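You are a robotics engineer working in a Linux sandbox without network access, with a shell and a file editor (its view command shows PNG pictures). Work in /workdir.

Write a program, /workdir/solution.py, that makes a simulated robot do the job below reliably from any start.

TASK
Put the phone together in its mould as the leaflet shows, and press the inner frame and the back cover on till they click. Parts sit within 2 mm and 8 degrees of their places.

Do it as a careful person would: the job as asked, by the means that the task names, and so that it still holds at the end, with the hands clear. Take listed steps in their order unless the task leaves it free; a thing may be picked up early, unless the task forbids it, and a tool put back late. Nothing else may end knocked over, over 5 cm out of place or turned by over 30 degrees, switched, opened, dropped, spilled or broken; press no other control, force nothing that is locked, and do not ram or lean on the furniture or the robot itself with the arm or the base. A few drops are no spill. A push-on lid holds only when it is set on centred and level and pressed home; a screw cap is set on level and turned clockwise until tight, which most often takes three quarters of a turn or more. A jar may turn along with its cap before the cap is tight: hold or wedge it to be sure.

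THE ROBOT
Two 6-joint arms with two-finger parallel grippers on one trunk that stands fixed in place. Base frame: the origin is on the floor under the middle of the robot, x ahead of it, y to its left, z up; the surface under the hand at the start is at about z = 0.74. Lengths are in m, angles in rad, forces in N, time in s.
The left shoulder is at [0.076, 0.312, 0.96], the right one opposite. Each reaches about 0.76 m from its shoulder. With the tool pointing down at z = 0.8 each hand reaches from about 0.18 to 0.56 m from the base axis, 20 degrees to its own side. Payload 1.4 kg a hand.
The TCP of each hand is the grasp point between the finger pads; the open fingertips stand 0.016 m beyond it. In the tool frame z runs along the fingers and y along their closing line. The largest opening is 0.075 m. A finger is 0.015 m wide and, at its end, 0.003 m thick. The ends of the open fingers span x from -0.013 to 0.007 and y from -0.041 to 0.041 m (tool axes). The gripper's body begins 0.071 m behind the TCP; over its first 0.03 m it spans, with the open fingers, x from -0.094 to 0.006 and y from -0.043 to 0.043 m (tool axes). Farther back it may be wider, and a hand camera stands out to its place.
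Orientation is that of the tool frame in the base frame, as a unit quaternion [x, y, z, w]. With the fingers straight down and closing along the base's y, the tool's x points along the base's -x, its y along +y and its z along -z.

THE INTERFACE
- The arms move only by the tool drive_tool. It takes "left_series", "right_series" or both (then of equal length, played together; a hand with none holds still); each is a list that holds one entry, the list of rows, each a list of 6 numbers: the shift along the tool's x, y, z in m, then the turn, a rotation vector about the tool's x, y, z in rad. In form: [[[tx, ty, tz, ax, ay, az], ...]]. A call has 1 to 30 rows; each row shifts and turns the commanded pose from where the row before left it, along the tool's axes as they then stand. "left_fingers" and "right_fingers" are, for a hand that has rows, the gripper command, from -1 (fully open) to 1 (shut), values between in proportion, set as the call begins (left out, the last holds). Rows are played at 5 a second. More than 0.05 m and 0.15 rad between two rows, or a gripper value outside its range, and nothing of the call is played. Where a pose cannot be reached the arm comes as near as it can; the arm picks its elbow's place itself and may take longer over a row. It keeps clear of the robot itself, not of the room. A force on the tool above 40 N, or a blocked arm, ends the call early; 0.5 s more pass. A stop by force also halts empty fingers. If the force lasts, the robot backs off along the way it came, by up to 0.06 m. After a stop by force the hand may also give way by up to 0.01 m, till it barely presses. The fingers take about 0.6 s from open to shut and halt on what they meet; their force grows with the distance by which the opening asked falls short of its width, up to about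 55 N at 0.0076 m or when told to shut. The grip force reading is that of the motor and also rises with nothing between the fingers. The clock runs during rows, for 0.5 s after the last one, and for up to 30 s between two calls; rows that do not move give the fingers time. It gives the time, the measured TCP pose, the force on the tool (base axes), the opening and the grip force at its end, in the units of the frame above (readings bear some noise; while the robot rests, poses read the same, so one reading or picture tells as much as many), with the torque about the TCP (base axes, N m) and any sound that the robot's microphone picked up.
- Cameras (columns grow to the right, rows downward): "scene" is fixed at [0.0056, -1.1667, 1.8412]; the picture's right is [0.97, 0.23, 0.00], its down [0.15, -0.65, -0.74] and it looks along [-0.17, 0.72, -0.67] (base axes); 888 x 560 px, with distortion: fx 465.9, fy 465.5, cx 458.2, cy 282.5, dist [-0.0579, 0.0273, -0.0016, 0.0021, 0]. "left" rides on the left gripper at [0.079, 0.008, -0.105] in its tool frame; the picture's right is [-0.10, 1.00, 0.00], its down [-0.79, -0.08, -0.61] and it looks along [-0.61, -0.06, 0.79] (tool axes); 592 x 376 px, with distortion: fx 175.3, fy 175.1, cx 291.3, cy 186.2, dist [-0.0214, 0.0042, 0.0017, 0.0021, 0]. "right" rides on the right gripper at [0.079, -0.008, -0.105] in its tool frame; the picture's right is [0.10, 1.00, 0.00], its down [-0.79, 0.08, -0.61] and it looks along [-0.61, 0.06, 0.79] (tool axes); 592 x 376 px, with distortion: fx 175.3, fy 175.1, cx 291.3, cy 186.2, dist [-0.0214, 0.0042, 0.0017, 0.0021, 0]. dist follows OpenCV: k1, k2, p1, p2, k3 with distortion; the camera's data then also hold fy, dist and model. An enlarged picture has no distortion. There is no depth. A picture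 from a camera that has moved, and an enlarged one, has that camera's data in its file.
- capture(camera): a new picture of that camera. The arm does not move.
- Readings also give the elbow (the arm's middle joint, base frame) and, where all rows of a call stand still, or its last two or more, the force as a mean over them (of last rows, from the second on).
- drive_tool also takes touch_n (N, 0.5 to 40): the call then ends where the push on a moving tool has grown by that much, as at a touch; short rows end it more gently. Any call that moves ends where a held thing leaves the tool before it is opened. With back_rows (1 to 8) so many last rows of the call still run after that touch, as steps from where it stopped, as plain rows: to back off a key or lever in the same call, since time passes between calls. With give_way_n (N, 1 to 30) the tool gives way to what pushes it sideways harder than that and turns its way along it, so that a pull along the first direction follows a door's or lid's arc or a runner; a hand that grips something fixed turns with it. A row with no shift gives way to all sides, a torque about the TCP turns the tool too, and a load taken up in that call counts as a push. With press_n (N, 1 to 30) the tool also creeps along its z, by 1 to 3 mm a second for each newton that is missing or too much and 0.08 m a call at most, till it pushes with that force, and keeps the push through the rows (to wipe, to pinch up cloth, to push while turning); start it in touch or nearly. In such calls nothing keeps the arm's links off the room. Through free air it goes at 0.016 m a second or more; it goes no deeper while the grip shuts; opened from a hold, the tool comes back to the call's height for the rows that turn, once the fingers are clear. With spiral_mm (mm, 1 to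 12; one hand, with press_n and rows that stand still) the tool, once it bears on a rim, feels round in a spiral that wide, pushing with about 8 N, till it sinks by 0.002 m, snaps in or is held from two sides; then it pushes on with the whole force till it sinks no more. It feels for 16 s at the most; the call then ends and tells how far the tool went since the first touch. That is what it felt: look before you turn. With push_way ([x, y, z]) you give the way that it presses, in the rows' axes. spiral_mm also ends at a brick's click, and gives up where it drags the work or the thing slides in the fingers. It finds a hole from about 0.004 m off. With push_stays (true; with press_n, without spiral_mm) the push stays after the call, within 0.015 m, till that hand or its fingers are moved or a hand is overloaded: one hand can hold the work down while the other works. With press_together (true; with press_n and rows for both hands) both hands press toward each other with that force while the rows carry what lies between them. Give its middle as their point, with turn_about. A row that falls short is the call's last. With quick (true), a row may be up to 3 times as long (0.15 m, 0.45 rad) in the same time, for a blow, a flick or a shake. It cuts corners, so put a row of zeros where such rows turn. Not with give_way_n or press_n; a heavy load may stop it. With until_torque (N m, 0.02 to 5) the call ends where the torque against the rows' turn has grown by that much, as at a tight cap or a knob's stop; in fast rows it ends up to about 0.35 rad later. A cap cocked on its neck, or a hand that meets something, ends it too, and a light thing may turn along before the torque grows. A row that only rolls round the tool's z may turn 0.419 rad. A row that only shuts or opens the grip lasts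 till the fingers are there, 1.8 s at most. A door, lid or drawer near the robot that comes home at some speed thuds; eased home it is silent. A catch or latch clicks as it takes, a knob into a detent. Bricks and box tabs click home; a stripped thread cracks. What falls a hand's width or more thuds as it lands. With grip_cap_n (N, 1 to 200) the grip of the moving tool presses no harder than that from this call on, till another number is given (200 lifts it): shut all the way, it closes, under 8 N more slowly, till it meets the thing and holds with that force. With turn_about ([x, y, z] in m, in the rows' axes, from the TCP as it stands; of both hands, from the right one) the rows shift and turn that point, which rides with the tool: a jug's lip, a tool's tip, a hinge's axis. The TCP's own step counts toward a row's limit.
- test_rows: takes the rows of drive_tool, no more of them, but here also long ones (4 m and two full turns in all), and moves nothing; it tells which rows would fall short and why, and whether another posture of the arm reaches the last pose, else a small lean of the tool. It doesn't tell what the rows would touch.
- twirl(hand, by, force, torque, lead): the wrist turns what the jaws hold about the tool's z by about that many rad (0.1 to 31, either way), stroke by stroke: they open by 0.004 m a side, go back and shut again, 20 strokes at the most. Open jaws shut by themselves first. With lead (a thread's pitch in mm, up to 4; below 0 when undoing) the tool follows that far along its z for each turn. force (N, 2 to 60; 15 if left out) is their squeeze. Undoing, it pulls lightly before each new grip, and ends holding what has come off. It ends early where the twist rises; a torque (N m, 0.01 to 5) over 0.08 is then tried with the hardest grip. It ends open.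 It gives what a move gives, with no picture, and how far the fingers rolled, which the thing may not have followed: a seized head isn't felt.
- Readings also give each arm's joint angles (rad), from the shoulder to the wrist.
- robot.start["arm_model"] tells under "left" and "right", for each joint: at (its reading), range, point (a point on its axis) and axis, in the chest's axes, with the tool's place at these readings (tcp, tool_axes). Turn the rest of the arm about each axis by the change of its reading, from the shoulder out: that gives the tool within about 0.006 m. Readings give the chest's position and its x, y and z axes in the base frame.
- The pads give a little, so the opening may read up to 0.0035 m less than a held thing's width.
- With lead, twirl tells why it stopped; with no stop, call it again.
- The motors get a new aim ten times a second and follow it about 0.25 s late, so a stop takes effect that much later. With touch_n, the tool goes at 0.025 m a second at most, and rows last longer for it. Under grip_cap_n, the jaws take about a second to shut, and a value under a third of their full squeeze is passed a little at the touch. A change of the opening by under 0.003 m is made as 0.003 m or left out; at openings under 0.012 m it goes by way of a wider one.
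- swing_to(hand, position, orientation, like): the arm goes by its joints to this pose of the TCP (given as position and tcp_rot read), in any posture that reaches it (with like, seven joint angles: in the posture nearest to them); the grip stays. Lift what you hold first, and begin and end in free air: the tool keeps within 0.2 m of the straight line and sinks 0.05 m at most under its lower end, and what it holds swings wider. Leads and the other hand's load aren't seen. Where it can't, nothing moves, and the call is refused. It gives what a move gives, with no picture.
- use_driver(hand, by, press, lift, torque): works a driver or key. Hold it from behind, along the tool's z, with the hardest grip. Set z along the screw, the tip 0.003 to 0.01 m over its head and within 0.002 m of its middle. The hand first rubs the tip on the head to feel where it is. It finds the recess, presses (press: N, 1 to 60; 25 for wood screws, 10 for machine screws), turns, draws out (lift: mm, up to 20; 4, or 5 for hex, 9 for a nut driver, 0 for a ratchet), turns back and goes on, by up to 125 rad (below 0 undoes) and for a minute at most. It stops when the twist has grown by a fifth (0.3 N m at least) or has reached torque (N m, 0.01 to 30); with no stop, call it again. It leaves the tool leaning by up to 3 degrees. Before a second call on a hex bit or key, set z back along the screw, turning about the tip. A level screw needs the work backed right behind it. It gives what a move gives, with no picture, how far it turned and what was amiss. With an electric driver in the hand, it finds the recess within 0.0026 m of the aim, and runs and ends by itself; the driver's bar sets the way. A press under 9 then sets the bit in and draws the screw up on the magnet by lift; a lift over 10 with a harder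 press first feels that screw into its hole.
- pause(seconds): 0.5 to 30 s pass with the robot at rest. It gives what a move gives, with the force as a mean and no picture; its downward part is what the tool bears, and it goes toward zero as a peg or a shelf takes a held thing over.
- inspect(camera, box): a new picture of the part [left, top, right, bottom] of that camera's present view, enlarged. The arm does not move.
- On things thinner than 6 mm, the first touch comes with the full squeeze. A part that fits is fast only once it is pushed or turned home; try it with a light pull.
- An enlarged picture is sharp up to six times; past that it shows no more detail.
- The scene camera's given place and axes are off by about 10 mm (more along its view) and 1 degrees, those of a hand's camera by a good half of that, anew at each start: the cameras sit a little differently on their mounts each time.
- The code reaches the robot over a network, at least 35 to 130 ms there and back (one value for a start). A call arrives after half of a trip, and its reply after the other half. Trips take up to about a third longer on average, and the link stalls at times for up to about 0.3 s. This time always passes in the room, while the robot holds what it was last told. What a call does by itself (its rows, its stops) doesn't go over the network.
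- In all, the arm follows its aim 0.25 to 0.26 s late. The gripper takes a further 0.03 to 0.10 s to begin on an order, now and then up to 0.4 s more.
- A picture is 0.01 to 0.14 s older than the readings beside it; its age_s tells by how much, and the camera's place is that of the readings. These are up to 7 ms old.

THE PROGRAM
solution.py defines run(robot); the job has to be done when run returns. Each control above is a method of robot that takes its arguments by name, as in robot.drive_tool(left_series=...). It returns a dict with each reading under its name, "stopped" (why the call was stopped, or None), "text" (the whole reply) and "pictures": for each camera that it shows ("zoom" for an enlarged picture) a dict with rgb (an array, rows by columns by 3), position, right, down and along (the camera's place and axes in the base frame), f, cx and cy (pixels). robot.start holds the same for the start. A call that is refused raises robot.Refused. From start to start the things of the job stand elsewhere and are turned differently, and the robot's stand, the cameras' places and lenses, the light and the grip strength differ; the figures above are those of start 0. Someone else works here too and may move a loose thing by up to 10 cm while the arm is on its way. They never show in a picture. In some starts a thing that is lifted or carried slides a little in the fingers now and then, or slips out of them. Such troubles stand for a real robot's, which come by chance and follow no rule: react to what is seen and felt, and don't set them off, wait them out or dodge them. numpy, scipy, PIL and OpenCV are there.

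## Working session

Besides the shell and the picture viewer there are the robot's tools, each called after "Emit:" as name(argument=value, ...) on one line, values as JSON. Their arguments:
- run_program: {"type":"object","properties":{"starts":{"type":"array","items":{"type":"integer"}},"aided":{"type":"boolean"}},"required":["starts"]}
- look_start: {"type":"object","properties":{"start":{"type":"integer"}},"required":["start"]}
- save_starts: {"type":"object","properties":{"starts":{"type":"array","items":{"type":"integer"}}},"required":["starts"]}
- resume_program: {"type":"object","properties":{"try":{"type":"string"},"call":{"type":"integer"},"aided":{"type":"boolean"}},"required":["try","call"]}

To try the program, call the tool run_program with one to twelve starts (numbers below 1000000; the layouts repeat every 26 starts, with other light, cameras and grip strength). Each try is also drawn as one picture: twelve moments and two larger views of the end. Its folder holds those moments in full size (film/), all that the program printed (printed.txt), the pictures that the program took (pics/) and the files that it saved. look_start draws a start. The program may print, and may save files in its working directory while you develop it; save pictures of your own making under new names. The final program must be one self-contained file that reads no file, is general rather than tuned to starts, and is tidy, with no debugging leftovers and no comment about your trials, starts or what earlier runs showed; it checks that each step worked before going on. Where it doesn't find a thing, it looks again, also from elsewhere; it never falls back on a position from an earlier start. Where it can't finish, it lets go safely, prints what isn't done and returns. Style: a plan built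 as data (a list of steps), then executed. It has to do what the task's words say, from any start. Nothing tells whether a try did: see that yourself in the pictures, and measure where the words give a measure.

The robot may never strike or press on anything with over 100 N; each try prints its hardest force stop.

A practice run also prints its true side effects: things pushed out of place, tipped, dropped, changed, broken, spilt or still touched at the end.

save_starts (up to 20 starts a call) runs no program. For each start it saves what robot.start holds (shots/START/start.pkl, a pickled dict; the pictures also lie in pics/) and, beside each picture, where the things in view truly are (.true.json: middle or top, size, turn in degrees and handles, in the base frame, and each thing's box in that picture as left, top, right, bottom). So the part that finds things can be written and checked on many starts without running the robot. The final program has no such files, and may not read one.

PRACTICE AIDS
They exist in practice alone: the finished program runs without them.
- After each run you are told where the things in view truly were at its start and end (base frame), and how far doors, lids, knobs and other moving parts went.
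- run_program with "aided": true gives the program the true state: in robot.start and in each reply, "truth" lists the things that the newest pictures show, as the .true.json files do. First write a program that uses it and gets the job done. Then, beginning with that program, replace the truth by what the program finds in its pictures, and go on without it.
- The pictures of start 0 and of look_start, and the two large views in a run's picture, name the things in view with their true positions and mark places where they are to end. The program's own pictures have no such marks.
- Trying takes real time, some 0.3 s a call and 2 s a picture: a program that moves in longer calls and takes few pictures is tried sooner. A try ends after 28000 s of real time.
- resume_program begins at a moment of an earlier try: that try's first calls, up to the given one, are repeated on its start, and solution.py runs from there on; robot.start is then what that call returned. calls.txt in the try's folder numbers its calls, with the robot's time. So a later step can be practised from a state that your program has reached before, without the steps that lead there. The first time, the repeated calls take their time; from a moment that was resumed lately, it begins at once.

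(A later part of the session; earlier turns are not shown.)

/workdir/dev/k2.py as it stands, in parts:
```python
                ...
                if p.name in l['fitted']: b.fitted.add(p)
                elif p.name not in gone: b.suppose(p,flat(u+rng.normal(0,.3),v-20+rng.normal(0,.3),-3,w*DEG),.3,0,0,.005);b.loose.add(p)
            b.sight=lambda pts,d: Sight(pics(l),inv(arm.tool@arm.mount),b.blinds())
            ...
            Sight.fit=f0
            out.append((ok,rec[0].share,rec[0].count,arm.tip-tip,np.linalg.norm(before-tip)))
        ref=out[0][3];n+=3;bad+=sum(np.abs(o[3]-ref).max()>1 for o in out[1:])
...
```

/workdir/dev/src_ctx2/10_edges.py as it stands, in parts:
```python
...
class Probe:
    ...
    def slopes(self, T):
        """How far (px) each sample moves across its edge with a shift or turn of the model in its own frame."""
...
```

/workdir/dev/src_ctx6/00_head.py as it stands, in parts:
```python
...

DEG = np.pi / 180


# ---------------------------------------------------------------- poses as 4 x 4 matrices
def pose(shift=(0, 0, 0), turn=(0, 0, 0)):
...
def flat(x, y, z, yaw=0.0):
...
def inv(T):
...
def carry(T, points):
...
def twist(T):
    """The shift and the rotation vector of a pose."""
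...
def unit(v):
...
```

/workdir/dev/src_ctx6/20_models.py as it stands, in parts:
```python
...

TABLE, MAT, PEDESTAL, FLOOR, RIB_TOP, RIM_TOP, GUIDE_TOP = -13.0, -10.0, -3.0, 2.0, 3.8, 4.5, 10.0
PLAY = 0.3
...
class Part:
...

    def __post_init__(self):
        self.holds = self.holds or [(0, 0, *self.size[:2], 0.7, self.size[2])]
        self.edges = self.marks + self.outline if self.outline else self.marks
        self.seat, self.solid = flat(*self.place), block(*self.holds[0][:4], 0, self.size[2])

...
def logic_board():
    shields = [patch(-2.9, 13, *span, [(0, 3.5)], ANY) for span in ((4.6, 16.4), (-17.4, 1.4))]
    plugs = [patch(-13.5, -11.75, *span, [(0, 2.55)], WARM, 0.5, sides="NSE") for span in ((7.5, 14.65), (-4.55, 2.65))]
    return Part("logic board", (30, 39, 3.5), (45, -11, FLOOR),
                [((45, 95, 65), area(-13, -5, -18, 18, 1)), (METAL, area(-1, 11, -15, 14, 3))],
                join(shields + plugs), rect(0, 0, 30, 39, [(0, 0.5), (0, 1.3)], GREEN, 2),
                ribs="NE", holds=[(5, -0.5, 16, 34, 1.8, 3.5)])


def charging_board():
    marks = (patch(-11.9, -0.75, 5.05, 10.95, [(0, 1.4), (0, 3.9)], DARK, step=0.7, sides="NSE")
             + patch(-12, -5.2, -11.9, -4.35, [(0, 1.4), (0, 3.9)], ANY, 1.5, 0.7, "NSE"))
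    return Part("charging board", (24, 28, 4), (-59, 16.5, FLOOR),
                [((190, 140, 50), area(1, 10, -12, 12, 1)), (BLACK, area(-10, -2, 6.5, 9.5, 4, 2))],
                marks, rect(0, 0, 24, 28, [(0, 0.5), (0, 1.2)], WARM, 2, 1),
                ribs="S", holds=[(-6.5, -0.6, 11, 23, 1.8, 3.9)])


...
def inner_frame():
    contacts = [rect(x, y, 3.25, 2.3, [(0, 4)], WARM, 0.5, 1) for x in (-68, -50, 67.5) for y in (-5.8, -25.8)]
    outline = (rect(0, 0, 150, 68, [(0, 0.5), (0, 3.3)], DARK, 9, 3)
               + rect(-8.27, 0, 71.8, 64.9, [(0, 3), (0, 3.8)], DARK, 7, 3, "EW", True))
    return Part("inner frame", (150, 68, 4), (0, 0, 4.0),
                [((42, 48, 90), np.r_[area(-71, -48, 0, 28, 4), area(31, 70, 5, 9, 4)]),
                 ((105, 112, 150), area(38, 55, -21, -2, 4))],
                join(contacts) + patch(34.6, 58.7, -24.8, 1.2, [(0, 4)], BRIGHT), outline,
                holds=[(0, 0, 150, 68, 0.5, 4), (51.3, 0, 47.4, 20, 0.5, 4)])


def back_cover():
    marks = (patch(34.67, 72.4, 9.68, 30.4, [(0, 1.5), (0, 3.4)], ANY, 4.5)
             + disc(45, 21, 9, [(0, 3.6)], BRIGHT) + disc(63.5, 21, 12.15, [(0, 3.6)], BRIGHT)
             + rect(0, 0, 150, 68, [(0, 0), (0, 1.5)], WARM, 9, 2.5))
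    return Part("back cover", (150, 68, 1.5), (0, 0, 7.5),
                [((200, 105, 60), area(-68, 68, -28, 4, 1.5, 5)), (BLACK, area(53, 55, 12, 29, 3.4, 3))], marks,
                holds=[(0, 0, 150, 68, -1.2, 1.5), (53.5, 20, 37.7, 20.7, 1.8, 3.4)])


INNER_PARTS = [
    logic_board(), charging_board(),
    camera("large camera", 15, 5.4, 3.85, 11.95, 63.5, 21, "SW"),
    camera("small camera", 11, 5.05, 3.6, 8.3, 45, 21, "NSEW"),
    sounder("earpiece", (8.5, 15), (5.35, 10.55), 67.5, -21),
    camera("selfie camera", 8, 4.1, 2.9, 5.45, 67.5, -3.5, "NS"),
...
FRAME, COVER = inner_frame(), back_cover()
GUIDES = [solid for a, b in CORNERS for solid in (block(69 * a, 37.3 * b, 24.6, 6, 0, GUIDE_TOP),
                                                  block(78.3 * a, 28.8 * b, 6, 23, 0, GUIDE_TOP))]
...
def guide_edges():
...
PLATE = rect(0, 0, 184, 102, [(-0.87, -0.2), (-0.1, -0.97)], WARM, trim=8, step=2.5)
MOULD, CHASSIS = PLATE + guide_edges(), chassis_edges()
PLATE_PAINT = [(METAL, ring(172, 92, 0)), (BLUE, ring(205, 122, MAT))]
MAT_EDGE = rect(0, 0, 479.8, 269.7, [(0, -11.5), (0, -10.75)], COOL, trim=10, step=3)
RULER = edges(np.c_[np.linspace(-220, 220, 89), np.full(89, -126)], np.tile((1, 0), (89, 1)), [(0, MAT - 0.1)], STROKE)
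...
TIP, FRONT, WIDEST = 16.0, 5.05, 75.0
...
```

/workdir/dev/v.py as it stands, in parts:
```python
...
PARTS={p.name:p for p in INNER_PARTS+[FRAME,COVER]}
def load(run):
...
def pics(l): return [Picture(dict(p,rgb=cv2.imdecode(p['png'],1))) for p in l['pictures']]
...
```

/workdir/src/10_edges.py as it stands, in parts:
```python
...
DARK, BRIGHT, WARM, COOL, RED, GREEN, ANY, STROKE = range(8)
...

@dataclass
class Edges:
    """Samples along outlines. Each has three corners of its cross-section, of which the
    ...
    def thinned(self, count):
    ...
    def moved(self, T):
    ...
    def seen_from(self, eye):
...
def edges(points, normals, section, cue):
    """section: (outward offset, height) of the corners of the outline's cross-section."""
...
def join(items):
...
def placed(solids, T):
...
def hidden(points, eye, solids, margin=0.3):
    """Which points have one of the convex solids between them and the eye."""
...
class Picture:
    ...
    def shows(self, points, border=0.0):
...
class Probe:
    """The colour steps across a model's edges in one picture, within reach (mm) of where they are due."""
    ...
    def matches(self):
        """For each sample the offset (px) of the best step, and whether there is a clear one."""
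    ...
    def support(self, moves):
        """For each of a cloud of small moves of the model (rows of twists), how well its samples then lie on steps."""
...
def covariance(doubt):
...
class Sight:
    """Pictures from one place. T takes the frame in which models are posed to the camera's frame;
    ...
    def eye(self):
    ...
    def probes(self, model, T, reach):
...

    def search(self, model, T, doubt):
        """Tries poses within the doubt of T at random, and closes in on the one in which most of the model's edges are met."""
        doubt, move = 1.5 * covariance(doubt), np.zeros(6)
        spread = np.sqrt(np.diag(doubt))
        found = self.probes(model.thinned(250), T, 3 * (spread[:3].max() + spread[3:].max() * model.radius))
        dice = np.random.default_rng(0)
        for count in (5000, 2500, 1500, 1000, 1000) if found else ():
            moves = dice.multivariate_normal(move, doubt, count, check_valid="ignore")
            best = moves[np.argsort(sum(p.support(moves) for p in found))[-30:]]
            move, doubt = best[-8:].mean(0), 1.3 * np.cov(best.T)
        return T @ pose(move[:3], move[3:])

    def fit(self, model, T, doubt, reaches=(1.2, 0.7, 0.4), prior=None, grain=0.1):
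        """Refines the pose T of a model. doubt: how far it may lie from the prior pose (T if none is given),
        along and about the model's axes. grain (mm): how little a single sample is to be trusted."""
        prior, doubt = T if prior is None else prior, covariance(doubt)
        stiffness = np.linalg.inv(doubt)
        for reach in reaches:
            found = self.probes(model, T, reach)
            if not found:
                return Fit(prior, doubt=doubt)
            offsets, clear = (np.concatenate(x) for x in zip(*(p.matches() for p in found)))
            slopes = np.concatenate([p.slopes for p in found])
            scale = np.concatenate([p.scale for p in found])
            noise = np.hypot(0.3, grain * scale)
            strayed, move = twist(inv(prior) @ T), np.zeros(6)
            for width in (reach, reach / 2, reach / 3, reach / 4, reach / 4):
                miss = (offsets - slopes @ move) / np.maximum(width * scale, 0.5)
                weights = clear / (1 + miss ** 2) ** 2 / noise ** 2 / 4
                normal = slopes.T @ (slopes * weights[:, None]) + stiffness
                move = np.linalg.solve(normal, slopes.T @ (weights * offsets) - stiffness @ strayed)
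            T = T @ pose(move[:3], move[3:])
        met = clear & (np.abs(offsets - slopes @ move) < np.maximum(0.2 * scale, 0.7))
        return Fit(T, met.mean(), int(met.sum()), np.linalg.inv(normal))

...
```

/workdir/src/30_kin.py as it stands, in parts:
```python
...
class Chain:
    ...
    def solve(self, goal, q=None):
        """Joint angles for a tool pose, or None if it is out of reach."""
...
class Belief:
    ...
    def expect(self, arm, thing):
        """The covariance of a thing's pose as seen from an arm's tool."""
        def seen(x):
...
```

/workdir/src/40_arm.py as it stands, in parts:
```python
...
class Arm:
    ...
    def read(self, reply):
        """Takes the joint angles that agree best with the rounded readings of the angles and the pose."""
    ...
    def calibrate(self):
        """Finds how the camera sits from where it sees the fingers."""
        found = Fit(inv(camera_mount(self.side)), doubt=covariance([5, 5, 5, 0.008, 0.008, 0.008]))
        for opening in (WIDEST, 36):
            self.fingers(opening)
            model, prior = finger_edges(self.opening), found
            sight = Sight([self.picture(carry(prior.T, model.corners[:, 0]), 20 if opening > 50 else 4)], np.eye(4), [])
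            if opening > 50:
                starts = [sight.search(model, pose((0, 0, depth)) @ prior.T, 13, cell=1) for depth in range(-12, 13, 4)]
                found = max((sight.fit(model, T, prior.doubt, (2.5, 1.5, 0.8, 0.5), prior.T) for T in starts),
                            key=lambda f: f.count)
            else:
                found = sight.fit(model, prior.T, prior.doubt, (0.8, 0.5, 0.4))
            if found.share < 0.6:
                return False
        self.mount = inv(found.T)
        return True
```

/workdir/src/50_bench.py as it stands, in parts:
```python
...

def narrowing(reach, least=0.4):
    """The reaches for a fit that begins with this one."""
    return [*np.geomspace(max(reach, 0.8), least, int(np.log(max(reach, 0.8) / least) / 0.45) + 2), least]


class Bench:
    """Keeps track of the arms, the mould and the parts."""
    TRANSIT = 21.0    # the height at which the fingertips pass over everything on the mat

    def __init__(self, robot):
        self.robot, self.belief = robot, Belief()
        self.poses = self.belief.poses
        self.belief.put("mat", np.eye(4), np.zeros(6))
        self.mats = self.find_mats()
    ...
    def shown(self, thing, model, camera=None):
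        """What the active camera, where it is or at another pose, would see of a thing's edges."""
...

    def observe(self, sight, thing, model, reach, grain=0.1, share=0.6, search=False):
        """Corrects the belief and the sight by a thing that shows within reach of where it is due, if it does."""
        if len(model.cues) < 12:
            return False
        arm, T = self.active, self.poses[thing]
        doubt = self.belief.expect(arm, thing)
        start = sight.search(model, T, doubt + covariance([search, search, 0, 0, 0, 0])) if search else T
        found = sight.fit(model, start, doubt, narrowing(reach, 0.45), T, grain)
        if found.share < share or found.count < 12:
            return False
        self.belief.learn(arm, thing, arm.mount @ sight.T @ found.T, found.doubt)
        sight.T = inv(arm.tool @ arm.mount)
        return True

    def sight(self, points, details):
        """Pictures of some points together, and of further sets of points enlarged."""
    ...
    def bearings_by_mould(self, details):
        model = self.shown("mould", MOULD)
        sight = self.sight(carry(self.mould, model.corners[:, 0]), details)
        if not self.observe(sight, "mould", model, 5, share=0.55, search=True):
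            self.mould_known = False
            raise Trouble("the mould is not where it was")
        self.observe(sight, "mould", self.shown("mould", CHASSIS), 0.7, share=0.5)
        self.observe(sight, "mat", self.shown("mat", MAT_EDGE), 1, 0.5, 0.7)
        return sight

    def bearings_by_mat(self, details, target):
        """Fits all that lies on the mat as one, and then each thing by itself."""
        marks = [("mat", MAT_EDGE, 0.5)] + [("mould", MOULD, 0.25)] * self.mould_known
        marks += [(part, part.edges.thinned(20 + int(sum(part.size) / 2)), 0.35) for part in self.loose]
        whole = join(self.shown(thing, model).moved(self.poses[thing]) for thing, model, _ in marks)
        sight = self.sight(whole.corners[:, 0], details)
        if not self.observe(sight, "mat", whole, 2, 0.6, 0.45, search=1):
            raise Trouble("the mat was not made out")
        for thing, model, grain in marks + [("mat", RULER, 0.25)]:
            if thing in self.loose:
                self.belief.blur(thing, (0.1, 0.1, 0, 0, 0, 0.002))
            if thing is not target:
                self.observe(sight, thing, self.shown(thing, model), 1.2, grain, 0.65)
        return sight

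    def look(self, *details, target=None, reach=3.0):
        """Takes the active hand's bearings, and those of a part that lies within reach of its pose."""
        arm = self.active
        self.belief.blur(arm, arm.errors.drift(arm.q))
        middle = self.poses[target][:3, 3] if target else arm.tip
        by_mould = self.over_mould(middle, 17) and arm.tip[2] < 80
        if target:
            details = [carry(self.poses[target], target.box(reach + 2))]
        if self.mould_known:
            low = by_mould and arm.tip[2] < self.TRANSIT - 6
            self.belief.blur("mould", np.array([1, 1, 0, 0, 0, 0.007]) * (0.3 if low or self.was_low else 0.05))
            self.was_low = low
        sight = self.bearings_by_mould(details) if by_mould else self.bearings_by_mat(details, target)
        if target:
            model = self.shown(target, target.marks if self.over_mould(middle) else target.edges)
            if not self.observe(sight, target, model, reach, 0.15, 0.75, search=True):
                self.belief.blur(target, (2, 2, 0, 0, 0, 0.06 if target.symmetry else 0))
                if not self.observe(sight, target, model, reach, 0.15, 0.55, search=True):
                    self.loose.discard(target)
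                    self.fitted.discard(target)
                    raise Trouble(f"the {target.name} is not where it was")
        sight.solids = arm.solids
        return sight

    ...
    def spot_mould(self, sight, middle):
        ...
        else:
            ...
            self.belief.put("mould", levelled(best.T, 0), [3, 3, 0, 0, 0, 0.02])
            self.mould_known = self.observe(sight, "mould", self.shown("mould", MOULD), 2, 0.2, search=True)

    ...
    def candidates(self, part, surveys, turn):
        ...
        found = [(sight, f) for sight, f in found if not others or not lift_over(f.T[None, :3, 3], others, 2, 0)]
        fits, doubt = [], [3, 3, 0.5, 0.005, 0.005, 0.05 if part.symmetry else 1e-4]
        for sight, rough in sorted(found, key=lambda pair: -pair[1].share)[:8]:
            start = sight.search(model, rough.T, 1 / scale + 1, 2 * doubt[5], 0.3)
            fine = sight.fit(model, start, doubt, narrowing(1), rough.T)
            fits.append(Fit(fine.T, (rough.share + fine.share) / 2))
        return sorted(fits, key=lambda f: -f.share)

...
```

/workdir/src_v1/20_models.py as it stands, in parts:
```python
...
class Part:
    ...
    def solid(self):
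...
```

View /workdir/pics/a.png

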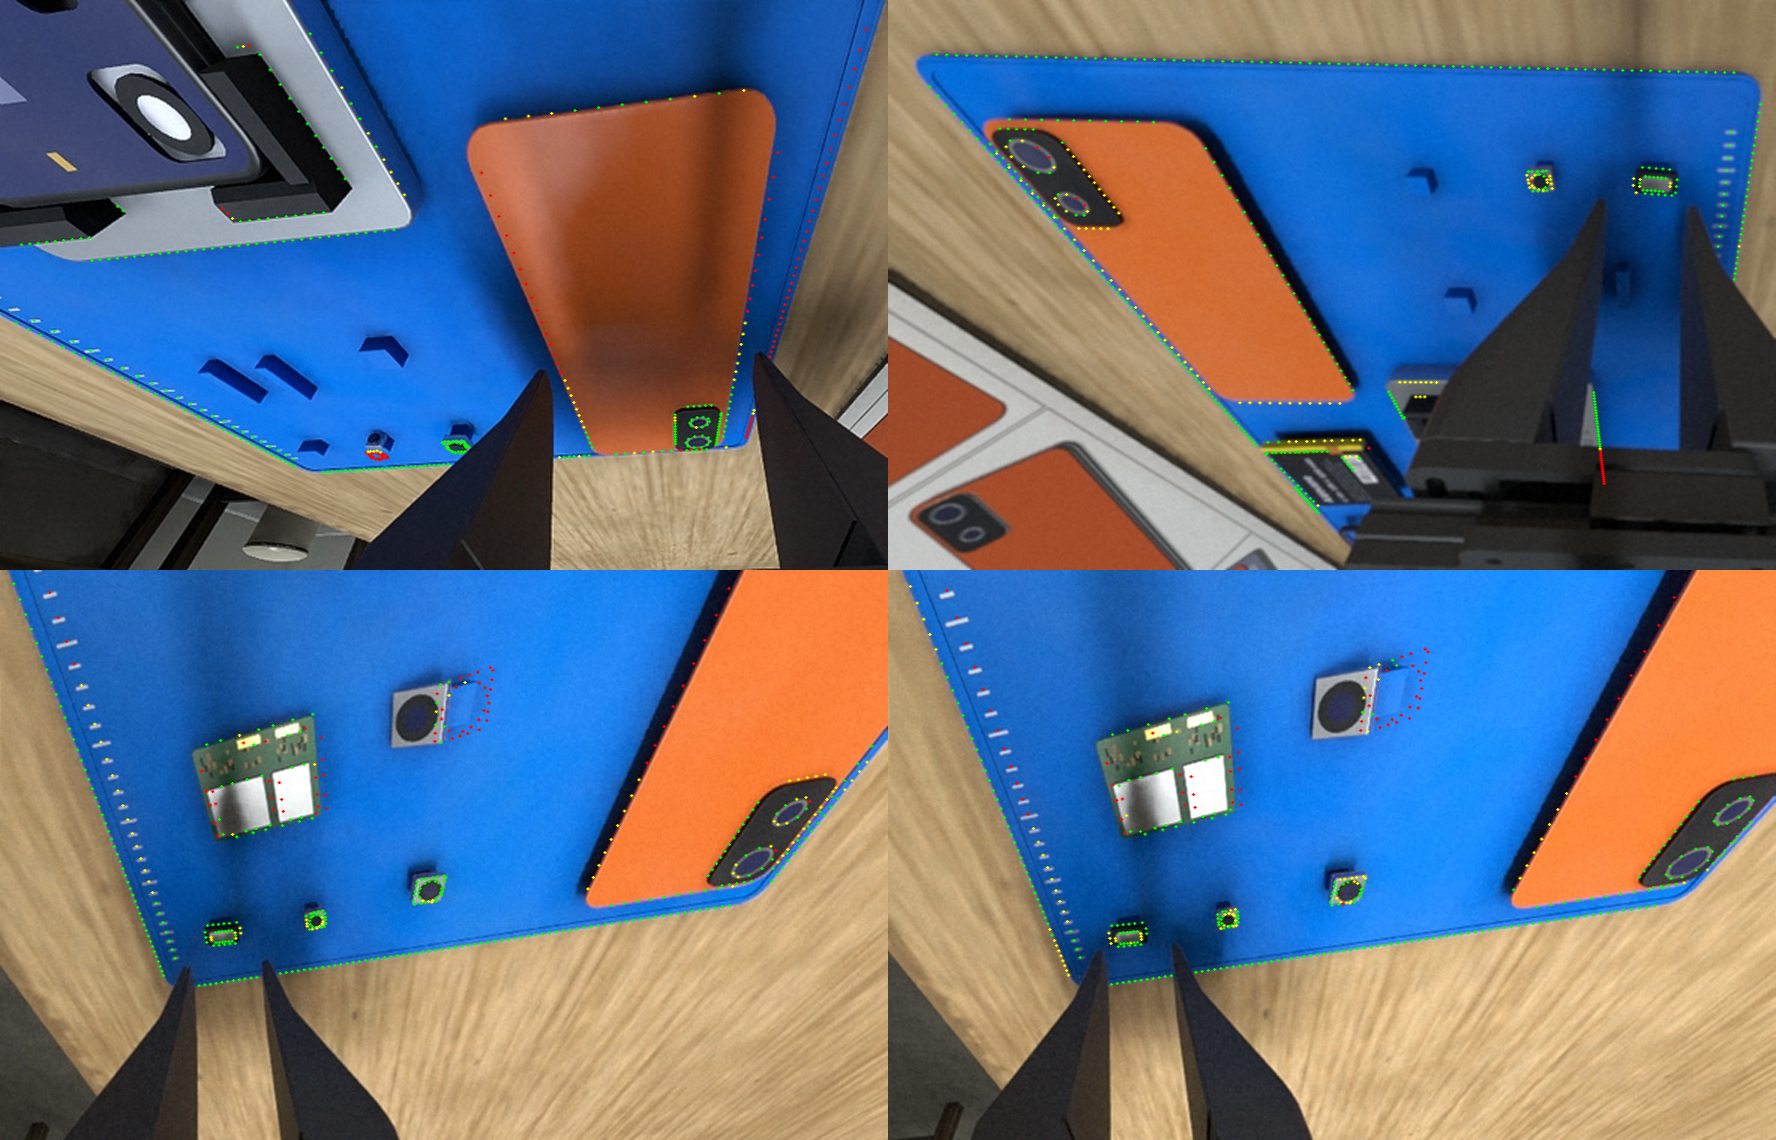

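```bash
cd /workdir; grep -n "L12[1-4]l" runs/020_start3/log.txt | cut -c1-220; grep -n "L6[3-6]r" runs/020_start9/log.txt | cut -c1-220; cat > dev/k4.py <<'EOF'
from v import *
for run,k in(('020_start3',122),('020_start18',13),('020_start18',14),('020_start18',18),('020_start9',64)):
    l=load(run)[k];S=Sight(pics(l),inv(l['tool']@l['mount']),l['solids'])
    cover=COVER.edges.moved(flat(148,85,-3))
    mat=MAT_EDGE[~hidden(MAT_EDGE.corners[:,1],S.eye,[COVER.solid@inv(flat(148,85,-3))],.3)]
    for name,m in(('mat',mat),('mat+cover',mat+cover),('mat+ruler',mat+RULER),('cover',cover)):
        d=covariance([6,6,4,.02,.02,.02]);T=S.search(m,np.eye(4),d);f=S.fit(m,T,d,narrowing(3,.45),np.eye(4),.3)
        tip=carry(l['tool'],(0,0,TIP))
        print(run,k,name,'%.2f/%d'%(f.share,f.count),twist(f.T)[3:]/DEG,'tip',carry(inv(f.T),tip)-tip)
EOF
python3 dev/k4.py
```

```text
257:  L121l t860 c808 tip [152.8  82.1  19.7] d [ 2.6 -2.2  0.1] mat 0.91/116 mou 0.81/73 rul 1.00/25 bac 0.98/252 [148.56 85.26 -3.00 0.00 0.00 -0.15] 
258:  L122l t875 c821 tip [150.4  85.    4.6] d [0.1 0.4 0.8] mat 0.71/83 mou 0.79/69 rul 1.00/23 bac 0.50/129 [148.70 84.75 -3.00 0.00 0.00 -0.37] 
259:  L123l t881 c827 tip [151.6  84.7  -2.2] d [ 0.1 -0.1  0.3] mat 0.64/72 mou 0.92/76 !rul 1.00/22 bac 0.59/152 [148.61 84.65 -3.00 0.00 0.00 -0.36] 
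261:  L124l t898 c843 tip [150.4  83.7  -6.6] d [ 0.3 -0.2 -0.9] mat 0.63/67 mou 0.88/73 !rul 1.00/22 bac 0.63/162 [148.52 84.76 -3.00 0.00 0.00 -0.10] 
155:  L63r t639 c587 tip [-12.5 -38.3  17.9] d [0.5 1.6 0.1] mou 0.87/216 cha 0.58/387 mat 0.98/93 sma 1.00/80 [45.16 0.71 2.12 0.48 0.31 0.13] mould moved 0.3
159:  L64r t646 c592 tip [205.  -97.3  20.7] d [-1.8 -0.4  0.9] mat 1.00/135 !mou 0.52/31 !rul 1.00/11 ear 0.81/81 [205.14 -100.26 -3.00 0.00 0.00 -3.97] 
160:  L65r t660 c605 tip [205.1 -99.9   4.6] d [ 0.8 -0.5 -0.4] mat 0.91/108 !mou 0.37/13 !rul 1.00/9 ear 0.79/79 [205.08 -100.25 -3.00 0.00 0.00 -3.98] 
162:  L66r t678 c622 tip [ 206.7 -100.6   -3.3] d [-0.9  0.7  0.6] mat 0.94/108 !mou 0.35/6 !rul 1.00/7 ear 0.76/76 [205.12 -100.26 -3.00 0.00 0.00 -3.94] 
020_start3 122 mat 1.00/118 [ 0.32  0.13 -0.15] tip [-0.09 -0.53 -1.58]
020_start3 122 mat+cover 0.81/304 [0.23 0.11 0.49] tip [-0.16  1.29 -0.44]
020_start3 122 mat+ruler 1.00/141 [ 0.32  0.16 -0.15] tip [-0.16 -0.51 -1.6 ]
020_start3 122 cover 0.96/246 [0.56 0.19 0.56] tip [-0.16  1.39 -0.43]
020_start18 13 mat 1.00/143 [0.4  0.4  0.48] tip [ 0.1  -1.01 -1.25]
020_start18 13 mat+cover 0.81/261 [-0.49  0.28 -0.21] tip [ 2.07 -1.84 -3.51]
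020_start18 13 mat+ruler 1.00/169 [0.32 0.53 0.44] tip [ 0.12 -1.16 -1.5 ]
020_start18 13 cover 0.91/165 [-0.25  0.21 -0.21] tip [ 1.62 -2.72 -1.9 ]
020_start18 14 mat 0.87/117 [0.66 0.35 0.64] tip [-0.65 -0.45  0.39]
020_start18 14 mat+cover 0.81/245 [-0.46  0.42 -0.23] tip [ 1.73 -1.37 -2.62]
020_start18 14 mat+ruler 0.83/131 [0.41 0.62 0.45] tip [-0.17 -0.83 -0.47]
020_start18 14 cover 1.00/167 [-0.2   0.36 -0.22] tip [ 1.19 -2.43 -0.99]
020_start18 18 mat 1.00/152 [0.3  0.38 0.53] tip [ 0.85 -0.92 -1.57]
020_start18 18 mat+cover 0.91/316 [-0.06  0.52  0.29] tip [ 0.71 -1.37 -1.64]
020_start18 18 mat+ruler 1.00/175 [0.36 0.35 0.58] tip [ 0.79 -0.77 -1.45]
020_start18 18 cover 1.00/193 [0.18 0.3  0.02] tip [ 1.25 -1.86 -0.44]
020_start9 64 mat 0.98/208 [0.22 0.08 0.03] tip [-0.01  0.27  0.71]
020_start9 64 mat+cover 0.70/329 [-0.09  0.3   0.15] tip [-0.24 -0.13  0.29]
020_start9 64 mat+ruler 0.98/218 [-0.01  0.12  0.09] tip [-0.25 -0.08 -0.05]
020_start9 64 cover 0.97/249 [-0.32  0.1   0.21] tip [ 0.17 -1.42  0.46]
```

```bash
cd /workdir; cat > dev/k5.py <<'EOF'
"""bundle adjustment of the landmarks' sections on stored looks, with the true layout"""
from v import *
P=dict(zip([p.name for p in INNER_PARTS+[FRAME,COVER]],[(150,-55,3),(-140,-55,-4),(140,5,6),(200,5,-2),(205,-80,-4),(205,-40,3),(-140,5,0),(-200,-55,6),(0,108,3),(-148,105,0),(148,105,0)]))
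order=list(P)
rows=[]
for run in sys.argv[1:] or ('020_start5','020_start3','020_start9','020_start18'):
    L=load(run);s=int(run.split('start')[1]);gone=set();seen=set()
    for k,l in enumerate(L):
        if 'tool' not in l or l['mould'] is None or not l['fits']: continue
        tip=carry(l['tool'],(0,0,TIP));key=(l['side'],)+tuple((tip/(30,30,12)).round())
        if tip[2]<12:
            for n,(u,v,w) in P.items():
                if np.hypot(tip[0]-u,tip[1]-v+20)<25: gone.add(n)
        if l['held']: gone.add(l['held'])
        if key in seen or l['fits'][0]['name']!='mat' or (run[:3]=='020' and s==9 and 87<=k<=91): continue
        seen.add(key)
        S=Sight(pics(l),inv(l['tool']@l['mount']),l['solids']);eye=S.eye
        poses={n:flat(u,v-20,-3,w*DEG) for n,(u,v,w) in P.items()}
        M=flat(0,-20,0)
        things=[('mat',MAT_EDGE),('ruler',RULER)]
        if not l['fitted']: things+=[('plate',PLATE.moved(M)),('guides',guide_edges().moved(M))]
        things+=[(n,PARTS[n].edges.moved(poses[n])) for n in P if n not in gone]
        out=[]
        for n,m in things:
            pts=m.seen_from(eye)
            sol=[PARTS[o].solid@inv(poses[o]) for o in P if o!=n and o not in l['fitted']]
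            m=m[~hidden(pts,eye,sol,.7)&~hidden(pts,eye,placed(GUIDES,M),-.3)]
            if len(m.cues): out.append((n,m))
        whole=join(m for n,m in out);d=covariance([3,3,2,.01,.01,.01])
        f=S.fit(whole,S.search(whole,np.eye(4),d),d,narrowing(2,.6),np.eye(4),.3);T=S.T@f.T;eye=inv(T)[:3,3]
        if f.share<.5: continue
        R=[]
        for n,m in out:
            pts=m.seen_from(eye);free=~hidden(carry(T,pts),np.zeros(3),S.solids)
            for p in sorted(S.pictures,key=lambda p:-p.f):
                ins=free&p.shows(carry(T,pts),4)
                if ins.any():
                    pr=Probe(p,pts[ins],m[ins],T,1.0);o,c=pr.matches();free&=~ins
                    ray=unit(eye-pts[ins])
                    R+=[(n,o[i],pr.slopes[i],pr.scale[i],m.normals[ins][i],ray[i],pts[ins][i]) for i in np.flatnonzero(c)]
        rows.append((run,k,tip,R))
pickle.dump(rows,open('/tmp/ba.pkl','wb'));print(len(rows))
EOF
python3 dev/k5.py; cat > dev/k6.py <<'EOF'
from common import *
rows=pickle.load(open('/tmp/ba.pkl','rb'))
names=[]
def params(n,slope,normal,ray):
    dn,dz=slope[:3]@normal,slope[2]
    if n=='mat' or n=='plate':
        side='far' if normal@ray<0 else 'near'
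        return {f'{n} {side} off':dn,f'{n} {side} z':dz}
    if n=='ruler': return {'ruler x':dn,'ruler z':dz}
    if n=='guides': return {'guides off':dn,'guides z':dz}
    return {n+' z':dz,n+' off':dn}
data=[]
for r,(run,k,tip,R) in enumerate(rows):
    for n,o,slope,scale,normal,ray,pt in R:
        p=params(n,slope,normal,ray)
        for q in p:
            if q not in names: names.append(q)
        data.append((r,o,slope,scale,p,n,np.arcsin(ray[2]),normal@ray,pt))
import scipy.sparse as sp
N=len(names);A=sp.lil_matrix((len(data),N+6*len(rows)))
for i,(r,o,slope,scale,p,*_) in enumerate(data):
    A[i,N+6*r:N+6*r+6]=slope
    for q,v in p.items(): A[i,names.index(q)]=v
A=A.tocsr();y=np.array([d[1] for d in data]);sc=np.array([d[3] for d in data]);x=np.zeros(A.shape[1])
prior=np.r_[[1/.7**2]*N,np.tile([.01,.01,.01,100,100,100],len(rows))]
for it in range(15):
    e=y-A@x;noise=np.hypot(.35,.1*sc);w=1/noise**2/(1+(e/noise/2)**2)**2/10
    H=(A.T@sp.diags(w)@A).toarray()+np.diag(prior);x=np.linalg.solve(H,A.T@(w*y))
sd=np.sqrt(np.diag(np.linalg.inv(H)))
for n,v,s in sorted(zip(names,x,sd)): print('%-22s %.2f +- %.2f'%(n,v,s))
e=(y-A@x)
for n in('mat','plate'):
  for far in(1,0):
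    print(n,'far' if far else 'near',[ '%d: %.2f/%.2f'%(a,np.median(z),np.median(np.abs(z))) for a in range(10,80,10) for z in [[e[i] for i,d in enumerate(data) if d[5]==n and (d[7]<0)==far and a<=d[6]/DEG<a+10]] if len(z)>20])
print('rms px',np.median(np.abs(e))*1.48)
EOF
python3 dev/k6.py
```

```text
110
back cover off         -0.13 +- 0.01
back cover z           -0.29 +- 0.17
battery off            0.07 +- 0.01
battery z              0.11 +- 0.17
charging board off     0.05 +- 0.01
charging board z       -0.05 +- 0.17
earpiece off           0.02 +- 0.01
earpiece z             -0.13 +- 0.17
guides off             0.00 +- 0.02
guides z               0.20 +- 0.17
inner frame off        0.02 +- 0.01
inner frame z          -0.44 +- 0.17
large camera off       -0.02 +- 0.02
large camera z         -0.00 +- 0.17
logic board off        0.03 +- 0.01
logic board z          -0.09 +- 0.17
loudspeaker off        -0.06 +- 0.01
loudspeaker z          0.28 +- 0.18
mat far off            -0.07 +- 0.02
mat far z              0.30 +- 0.17
mat near off           0.06 +- 0.03
mat near z             -0.24 +- 0.22
motor off              -0.13 +- 0.02
motor z                -0.35 +- 0.17
plate far off          -0.10 +- 0.03
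plate far z            0.61 +- 0.18
plate near off         -0.19 +- 0.04
plate near z           -0.02 +- 0.18
ruler x                0.02 +- 0.02
ruler z                0.21 +- 0.17
selfie camera off      0.01 +- 0.01
selfie camera z        -0.01 +- 0.17
small camera off       0.02 +- 0.02
small camera z         -0.07 +- 0.17
mat far ['10: 0.14/0.20', '20: 0.01/0.10', '30: 0.00/0.09', '40: -0.03/0.09', '50: -0.04/0.11', '60: 0.00/0.10', '70: 0.04/0.10']
mat near ['20: 0.02/0.05', '30: -0.00/0.07', '40: 0.00/0.06', '50: 0.01/0.07', '60: 0.00/0.09', '70: -0.01/0.10']
plate far ['10: -0.05/0.05', '20: 0.09/0.11', '30: 0.13/0.16', '40: 0.07/0.13', '50: -0.10/0.19', '60: -0.11/0.14', '70: -0.10/0.12']
plate near ['20: 0.22/0.24', '30: 0.06/0.13', '40: 0.11/0.21', '50: -0.28/0.33', '60: -0.17/0.27', '70: -0.28/0.31']
rms px 0.3097676812671333
```

```bash
cd /workdir; python3 - <<'EOF'
s=open('src/10_edges.py').read()
a=s.index('    def search(');b=s.index('    def fit(')
s=s[:a]+'''    def search(self, model, T, doubt):
        """Tries poses within the doubt of T at random, and closes in on one in which many of the model's edges are met."""
        doubt, move = 1.5 * covariance(doubt), np.zeros(6)
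        spread = np.sqrt(np.diag(doubt))
        found = self.probes(model.thinned(250), T, 3 * (spread[:3].max() + spread[3:].max() * model.radius))
        for count in (4000, 2000, 1200, 800, 800) if found else ():
            moves = DICE.multivariate_normal(move, doubt, count, check_valid="ignore")
            best = moves[np.argsort(sum(p.support(moves) for p in found))[-30:]]
            move, doubt = best[-8:].mean(0), 1.3 * np.cov(best.T)
        return T @ pose(move[:3], move[3:])

    def seek(self, model, T, doubt, reach, grain=0.1, shift=0.0):
        """The best of a few fits that begin with a search, which goes farther than the doubt by a shift in the model's plane."""
        wider = covariance(doubt) + covariance([shift, shift, 0, 0, 0, 0])
        return max((self.fit(model, self.search(model, T, wider), doubt, narrowing(reach), T, grain) for _ in range(3)),
                   key=lambda found: found.count)

'''+s[b:]
s=s.replace('''@dataclass
class Sight:''','''def narrowing(reach, least=0.45):
    """The reaches for a fit that begins with this one."""
    return [*np.geomspace(max(reach, 0.8), least, int(np.log(max(reach, 0.8) / least) / 0.45) + 2), least]


@dataclass
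class Sight:''')
open('src/10_edges.py','w').write(s)
s=open('src/00_head.py').read()
s=s.replace('DEG = np.pi / 180\n','DEG = np.pi / 180\nDICE = np.random.default_rng(0)\n')
open('src/00_head.py','w').write(s)

s=open('src/20_models.py').read()
s=s.replace('-13.0, -10.0, -3.0, 2.0','-13.0, -10.0, -3.2, 2.0')
s=s.replace('[(0, -11.5), (0, -10.75)], COOL','[(0, -11.9), (0, -10.7)], COOL')
s=s.replace('holds=[(5, -0.5, 16, 34, 1.8, 3.5)]','holds=[(5, -0.5, 16, 34, 2.1, 3.5)]').replace('holds=[(-6.5, -0.6, 11, 23, 1.8, 3.9)]','holds=[(-6.5, -0.6, 11, 23, 2.3, 3.9)]')
s=s.replace('''top

    def __post_init__''','''top
    proud: float = 0.0     # how far it stands above its place till it is pressed on
    hover: float = 2.2     # how far above its place it is let go, if the fingers have room

    def __post_init__''')
s=s.replace('''(51.3, 0, 47.4, 20, 0.5, 4)])''','''(51.3, 0, 47.4, 20, 0.5, 4)], proud=1.6, hover=4.2)''')
s=s.replace('''(53.5, 20, 37.7, 20.7, 1.8, 3.4)])''','''(53.5, 20, 37.7, 20.7, 2.1, 3.4)], proud=1.2)''')
open('src/20_models.py','w').write(s)

s=open('src/40_arm.py').read()
a=s.index('            if opening > 50:\n');b=s.index('            if found.share < 0.6:')
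s=s[:a]+'''            found = sight.seek(model, prior.T, prior.doubt, 1.5)
'''+s[b:]
open('src/40_arm.py','w').write(s)

s=open('src/50_bench.py').read()
a=s.index('def narrowing(');b=s.index('class Bench:')
s=s[:a]+s[b:]
a=s.index('    def observe(');b=s.index('        if found.share < share or')
s=s[:a]+'''    def observe(self, sight, thing, model, reach, grain=0.1, share=0.6, shift=0.0):
        """Corrects the belief and the sight by a thing that shows where it is due, or a shift from there, if it does."""
        if len(model.cues) < 12:
            return False
        arm, T = self.active, self.poses[thing]
        doubt = self.belief.expect(arm, thing)
        if shift:
            found = sight.seek(model, T, doubt, reach, grain, shift)
        else:
            found = sight.fit(model, T, doubt, narrowing(reach), grain=grain)
'''+s[b:]
s=s.replace('self.observe(sight, "mould", model, 5, share=0.55, search=True)','self.observe(sight, "mould", model, 2, share=0.55, shift=2)')
s=s.replace('self.observe(sight, "mat", whole, 2, 0.6, 0.45, search=1)','self.observe(sight, "mat", whole, 2, 0.6, 0.45, shift=1)')
s=s.replace('self.observe(sight, target, model, reach, 0.15, 0.75, search=True)','self.observe(sight, target, model, 1, 0.15, 0.75, reach / 3)')
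s=s.replace('self.observe(sight, target, model, reach, 0.15, 0.55, search=True)','self.observe(sight, target, model, 1, 0.15, 0.55, reach / 3)')
s=s.replace('self.shown("mould", MOULD), 2, 0.2, search=True)','self.shown("mould", MOULD), 2, 0.2, shift=1)')
s=s.replace('''            start = sight.search(model, rough.T, 1 / scale + 1, 2 * doubt[5], 0.3)
            fine = sight.fit(model, start, doubt, narrowing(1), rough.T)
''','''            fine = sight.seek(model, rough.T, doubt, 1)
''').replace("fits, doubt = [], [3, 3, 0.5, 0.005, 0.005, 0.05 if part.symmetry else 1e-4]","fits, doubt = [], [1.2, 1.2, 0.5, 0.005, 0.005, 0.05 if part.symmetry else 1e-4]")
open('src/50_bench.py','w').write(s)
EOF
sed -i 's/flat(u+rng.normal(0,.3),v-20+rng.normal(0,.3),-3,/flat(u+rng.normal(0,.3),v-20+rng.normal(0,.3),PEDESTAL,/; s/out.append((ok,rec\[0\].share,rec\[0\].count/rec[0]=max(rec[:3],key=lambda f:f.count);out.append((ok,rec[0].share,rec[0].count/' dev/k2.py; python3 dev/k2.py .4; sed -n '/def survey/,$p' src/50_bench.py
```

```text
start5 67 [ 204. -100.    5.] [ 0.3 -0.  -0.4] 0.67/286 0.58 3>0.2 | !0.44 6>5.6 | 0.59 2>1.2 0.3s
start5 101 [-196.  -73.   17.] [-0.2  0.1  0.1] 0.61/266 0.61 5>0.3 | 0.72 5>0.9 | 0.63 3>0.3 0.3s
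start5 102 [-189.  -74.    5.] [-0.2  0.1 -0.1] 0.62/252 0.61 3>0.0 | 0.70 4>0.8 | 0.65 3>0.2 0.3s
start5 104 [-3. 88.  6.] [-0.1  0.1  0.2] 0.75/445 0.75 4>0.2 | 0.71 12>0.2 | 0.71 6>0.7 0.3s
start3 51 [203. -99.   4.] [ 0.1  0.  -0.2] 0.65/159 0.72 7>0.8 | 0.72 3>0.1 | 0.64 2>0.1 0.3s
start3 52 [ 201. -101.   -4.] [ 0.3 -0.2 -0.4] 0.86/203 0.78 10>0.0 | 0.56 6>1.2 | 0.64 5>0.3 0.3s
start3 122 [150.  85.   5.] [-0.8  0.5  0.2] 0.56/220 !0.34 8>6.7 | 0.50 3>0.1 | 0.47 12>0.2 0.3s
start9 29 [141. -19.  20.] [ 0.2  1.4 -0.5] 0.57/342 0.54 6>1.1 | !0.44 5>4.3 | !0.45 4>2.7 0.3s
start9 30 [139. -19.   4.] [ 0.6  1.3 -0.3] 0.57/320 0.67 2>0.2 | !0.45 7>6.4 | 0.54 8>0.5 0.4s
start9 64 [205. -97.  21.] [-0.   0.1  0.3] 0.72/356 0.64 2>0.4 | 0.64 5>1.4 | 0.72 4>1.1 0.3s
start9 65 [ 205. -100.    5.] [ 0.2 -0.1  0.1] 0.63/245 0.65 1>0.5 | 0.56 4>0.2 | 0.64 4>1.2 0.3s
start9 66 [ 207. -101.   -3.] [ 0.4 -0.1  0.5] 0.65/239 0.63 3>0.9 | 0.67 2>0.2 | 0.66 1>0.2 0.3s
start9 93 [176.  84.   1.] [-0.   0.1  0.1] 0.75/229 0.79 2>0.1 | 0.71 3>0.5 | 0.60 6>1.3 0.3s
start18 11 [202. -14.  22.] [-0.1  0.2 -0.3] 0.64/430 0.58 4>0.7 | 0.59 3>0.8 | 0.63 6>0.9 0.4s
start18 13 [204. -97.  30.] [ 1.2 -1.1 -1.9] 0.57/239 0.64 4>0.7 | !0.44 2>2.7 | 0.58 4>0.6 0.4s
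start18 14 [208. -96.  12.] [ 0.8 -1.1 -0.6] 0.51/201 0.54 3>0.8 | !0.43 11>8.2 | !0.43 5>4.8 0.2s
start18 15 [205. -97.   3.] [ 1.1 -0.6 -1. ] 0.46/177 0.49 9>0.7 | 0.57 7>0.2 | 0.56 2>0.5 0.3s
15 240
    def survey(self, x, y):
        """A sight of the bench round a point, with that point. It also finds the mould, if that is wanted and there."""
        arm = self.active if self.held else self.use(self.nearest_arm((x, y)))
        self.travel(self.viewpoint(arm, (x, y), 150))
        if not self.held:
            arm.fingers(WIDEST)
        sight = self.look(*[area(x, x + 115 * a, y, y + 125 * b, PEDESTAL, 2) for a, b in CORNERS])
        if not self.mould_known:
            self.spot_mould(sight, np.array([x, y], float))
        return sight, np.array([x, y], float)

    def spot_mould(self, sight, middle):
        fits, doubt = [], [10, 10, 1, 0.005, 0.005, 0.1]
        rough = sight.locate(PLATE, PLATE_PAINT, middle, 170, 0, np.arange(-np.pi / 2, np.pi / 2, 2 * DEG), 0.3)[0].T
        for T in (rough, rough @ flat(0, 0, 0, np.pi)):
            T = sight.fit(MOULD, T, doubt, narrowing(5, 0.8)).T
            fits.append(sight.fit(MOULD + CHASSIS, T, doubt, (0.7, 0.5, 0.4)))
        if "mould" in self.poses:
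            best = max(fits, key=lambda f: np.cos(yaw_of(f.T) - yaw_of(self.mould)))
        else:
            best = max(fits, key=lambda f: f.count)
        if best.count > 150:
            self.belief.put("mould", levelled(best.T, 0), [3, 3, 0, 0, 0, 0.02])
            self.mould_known = self.observe(sight, "mould", self.shown("mould", MOULD), 2, 0.2, shift=1)

    def find_mould(self):
        for spot in ((0, 0), (-90, -30), (90, -30), (0, 70), (0, -90)):
            if not self.mould_known:
                self.survey(*spot)
        if not self.mould_known:
            raise Trouble("the mould was not found")

    def candidates(self, part, surveys, turn):
        """Where the part may lie, away from the other parts, the likeliest first."""
        model, found, others = part.edges, [], self.part_solids(part)
        scale = np.clip(30 / model.radius, 0.5, 1.8)
        step, turn = 1.5 / scale / model.radius, min(turn, np.pi / part.symmetry) if part.symmetry else 0
        yaws = yaw_of(self.mould) + np.arange(-turn, turn + step / 2, step)
        paint = part.paint + [(BLUE, ring(part.size[0] + 7, part.size[1] + 7, 0))]
        for (sight, middle), corner in itertools.product(surveys, CORNERS):
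            found += [(sight, f) for f in sight.locate(model, paint, middle + 60 * np.array(corner), 62, PEDESTAL, yaws, scale)]
        found = [(sight, f) for sight, f in found if not others or not lift_over(f.T[None, :3, 3], others, 2, 0)]
        fits, doubt = [], [1.2, 1.2, 0.5, 0.005, 0.005, 0.05 if part.symmetry else 1e-4]
        for sight, rough in sorted(found, key=lambda pair: -pair[1].share)[:8]:
            fine = sight.seek(model, rough.T, doubt, 1)
            fits.append(Fit(fine.T, (rough.share + fine.share) / 2))
        return sorted(fits, key=lambda f: -f.share)

    def find(self, parts, *rounds):
        """Looks for parts from one set of spots after the other. Gives those that were not found."""
        missing, surveys = sorted(parts, key=lambda part: -np.prod(part.size)), []
        for spots in rounds:
            surveys += [self.survey(*spot) for spot in spots]
            self.find_mould()
            for turn in (12 * DEG, np.pi):
                for part in missing:
                    found = self.candidates(part, surveys, turn)
                    if found and found[0].share > 0.58:
                        self.suppose(part, levelled(found[0].T, PEDESTAL), 1.5, 0, 0, 0.04)
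                        self.loose.add(part)
                missing = [part for part in missing if part not in self.loose]
            if not missing:
                break
        return missing

    def examine(self, part, reach):
        """Measures a part from two sides."""
        middle = self.poses[part][:3, 3]
        if not self.active or np.linalg.norm(self.active.tip[:2] - middle[:2]) > max(part.size) / 2 + 8:
            self.travel(self.viewpoint(self.use(self.nearest_arm(middle)), middle, self.TRANSIT + 10))
        arm = self.active
        self.rise(arm, self.TRANSIT)
        arm.fingers(WIDEST)
        first = unit(self.look(target=part, reach=reach).eye - middle)

        def worth(T):
            count = len(self.shown(part, part.marks.thinned(30), T @ arm.mount).cues)
            ray = unit((T @ arm.mount)[:3, 3] - middle)
            return count * ray[2] * min(np.linalg.norm(ray - first), 0.45) * (arm.room(T) > 0.03)
        ways = [(70 * np.cos(a), 70 * np.sin(a), 0) for a in np.arange(0, 360, 30) * DEG]
        self.travel(max((pose(way) @ arm.tool for way in ways), key=worth))
        self.look(target=part, reach=reach / 2)
        return self.poses[part]
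```

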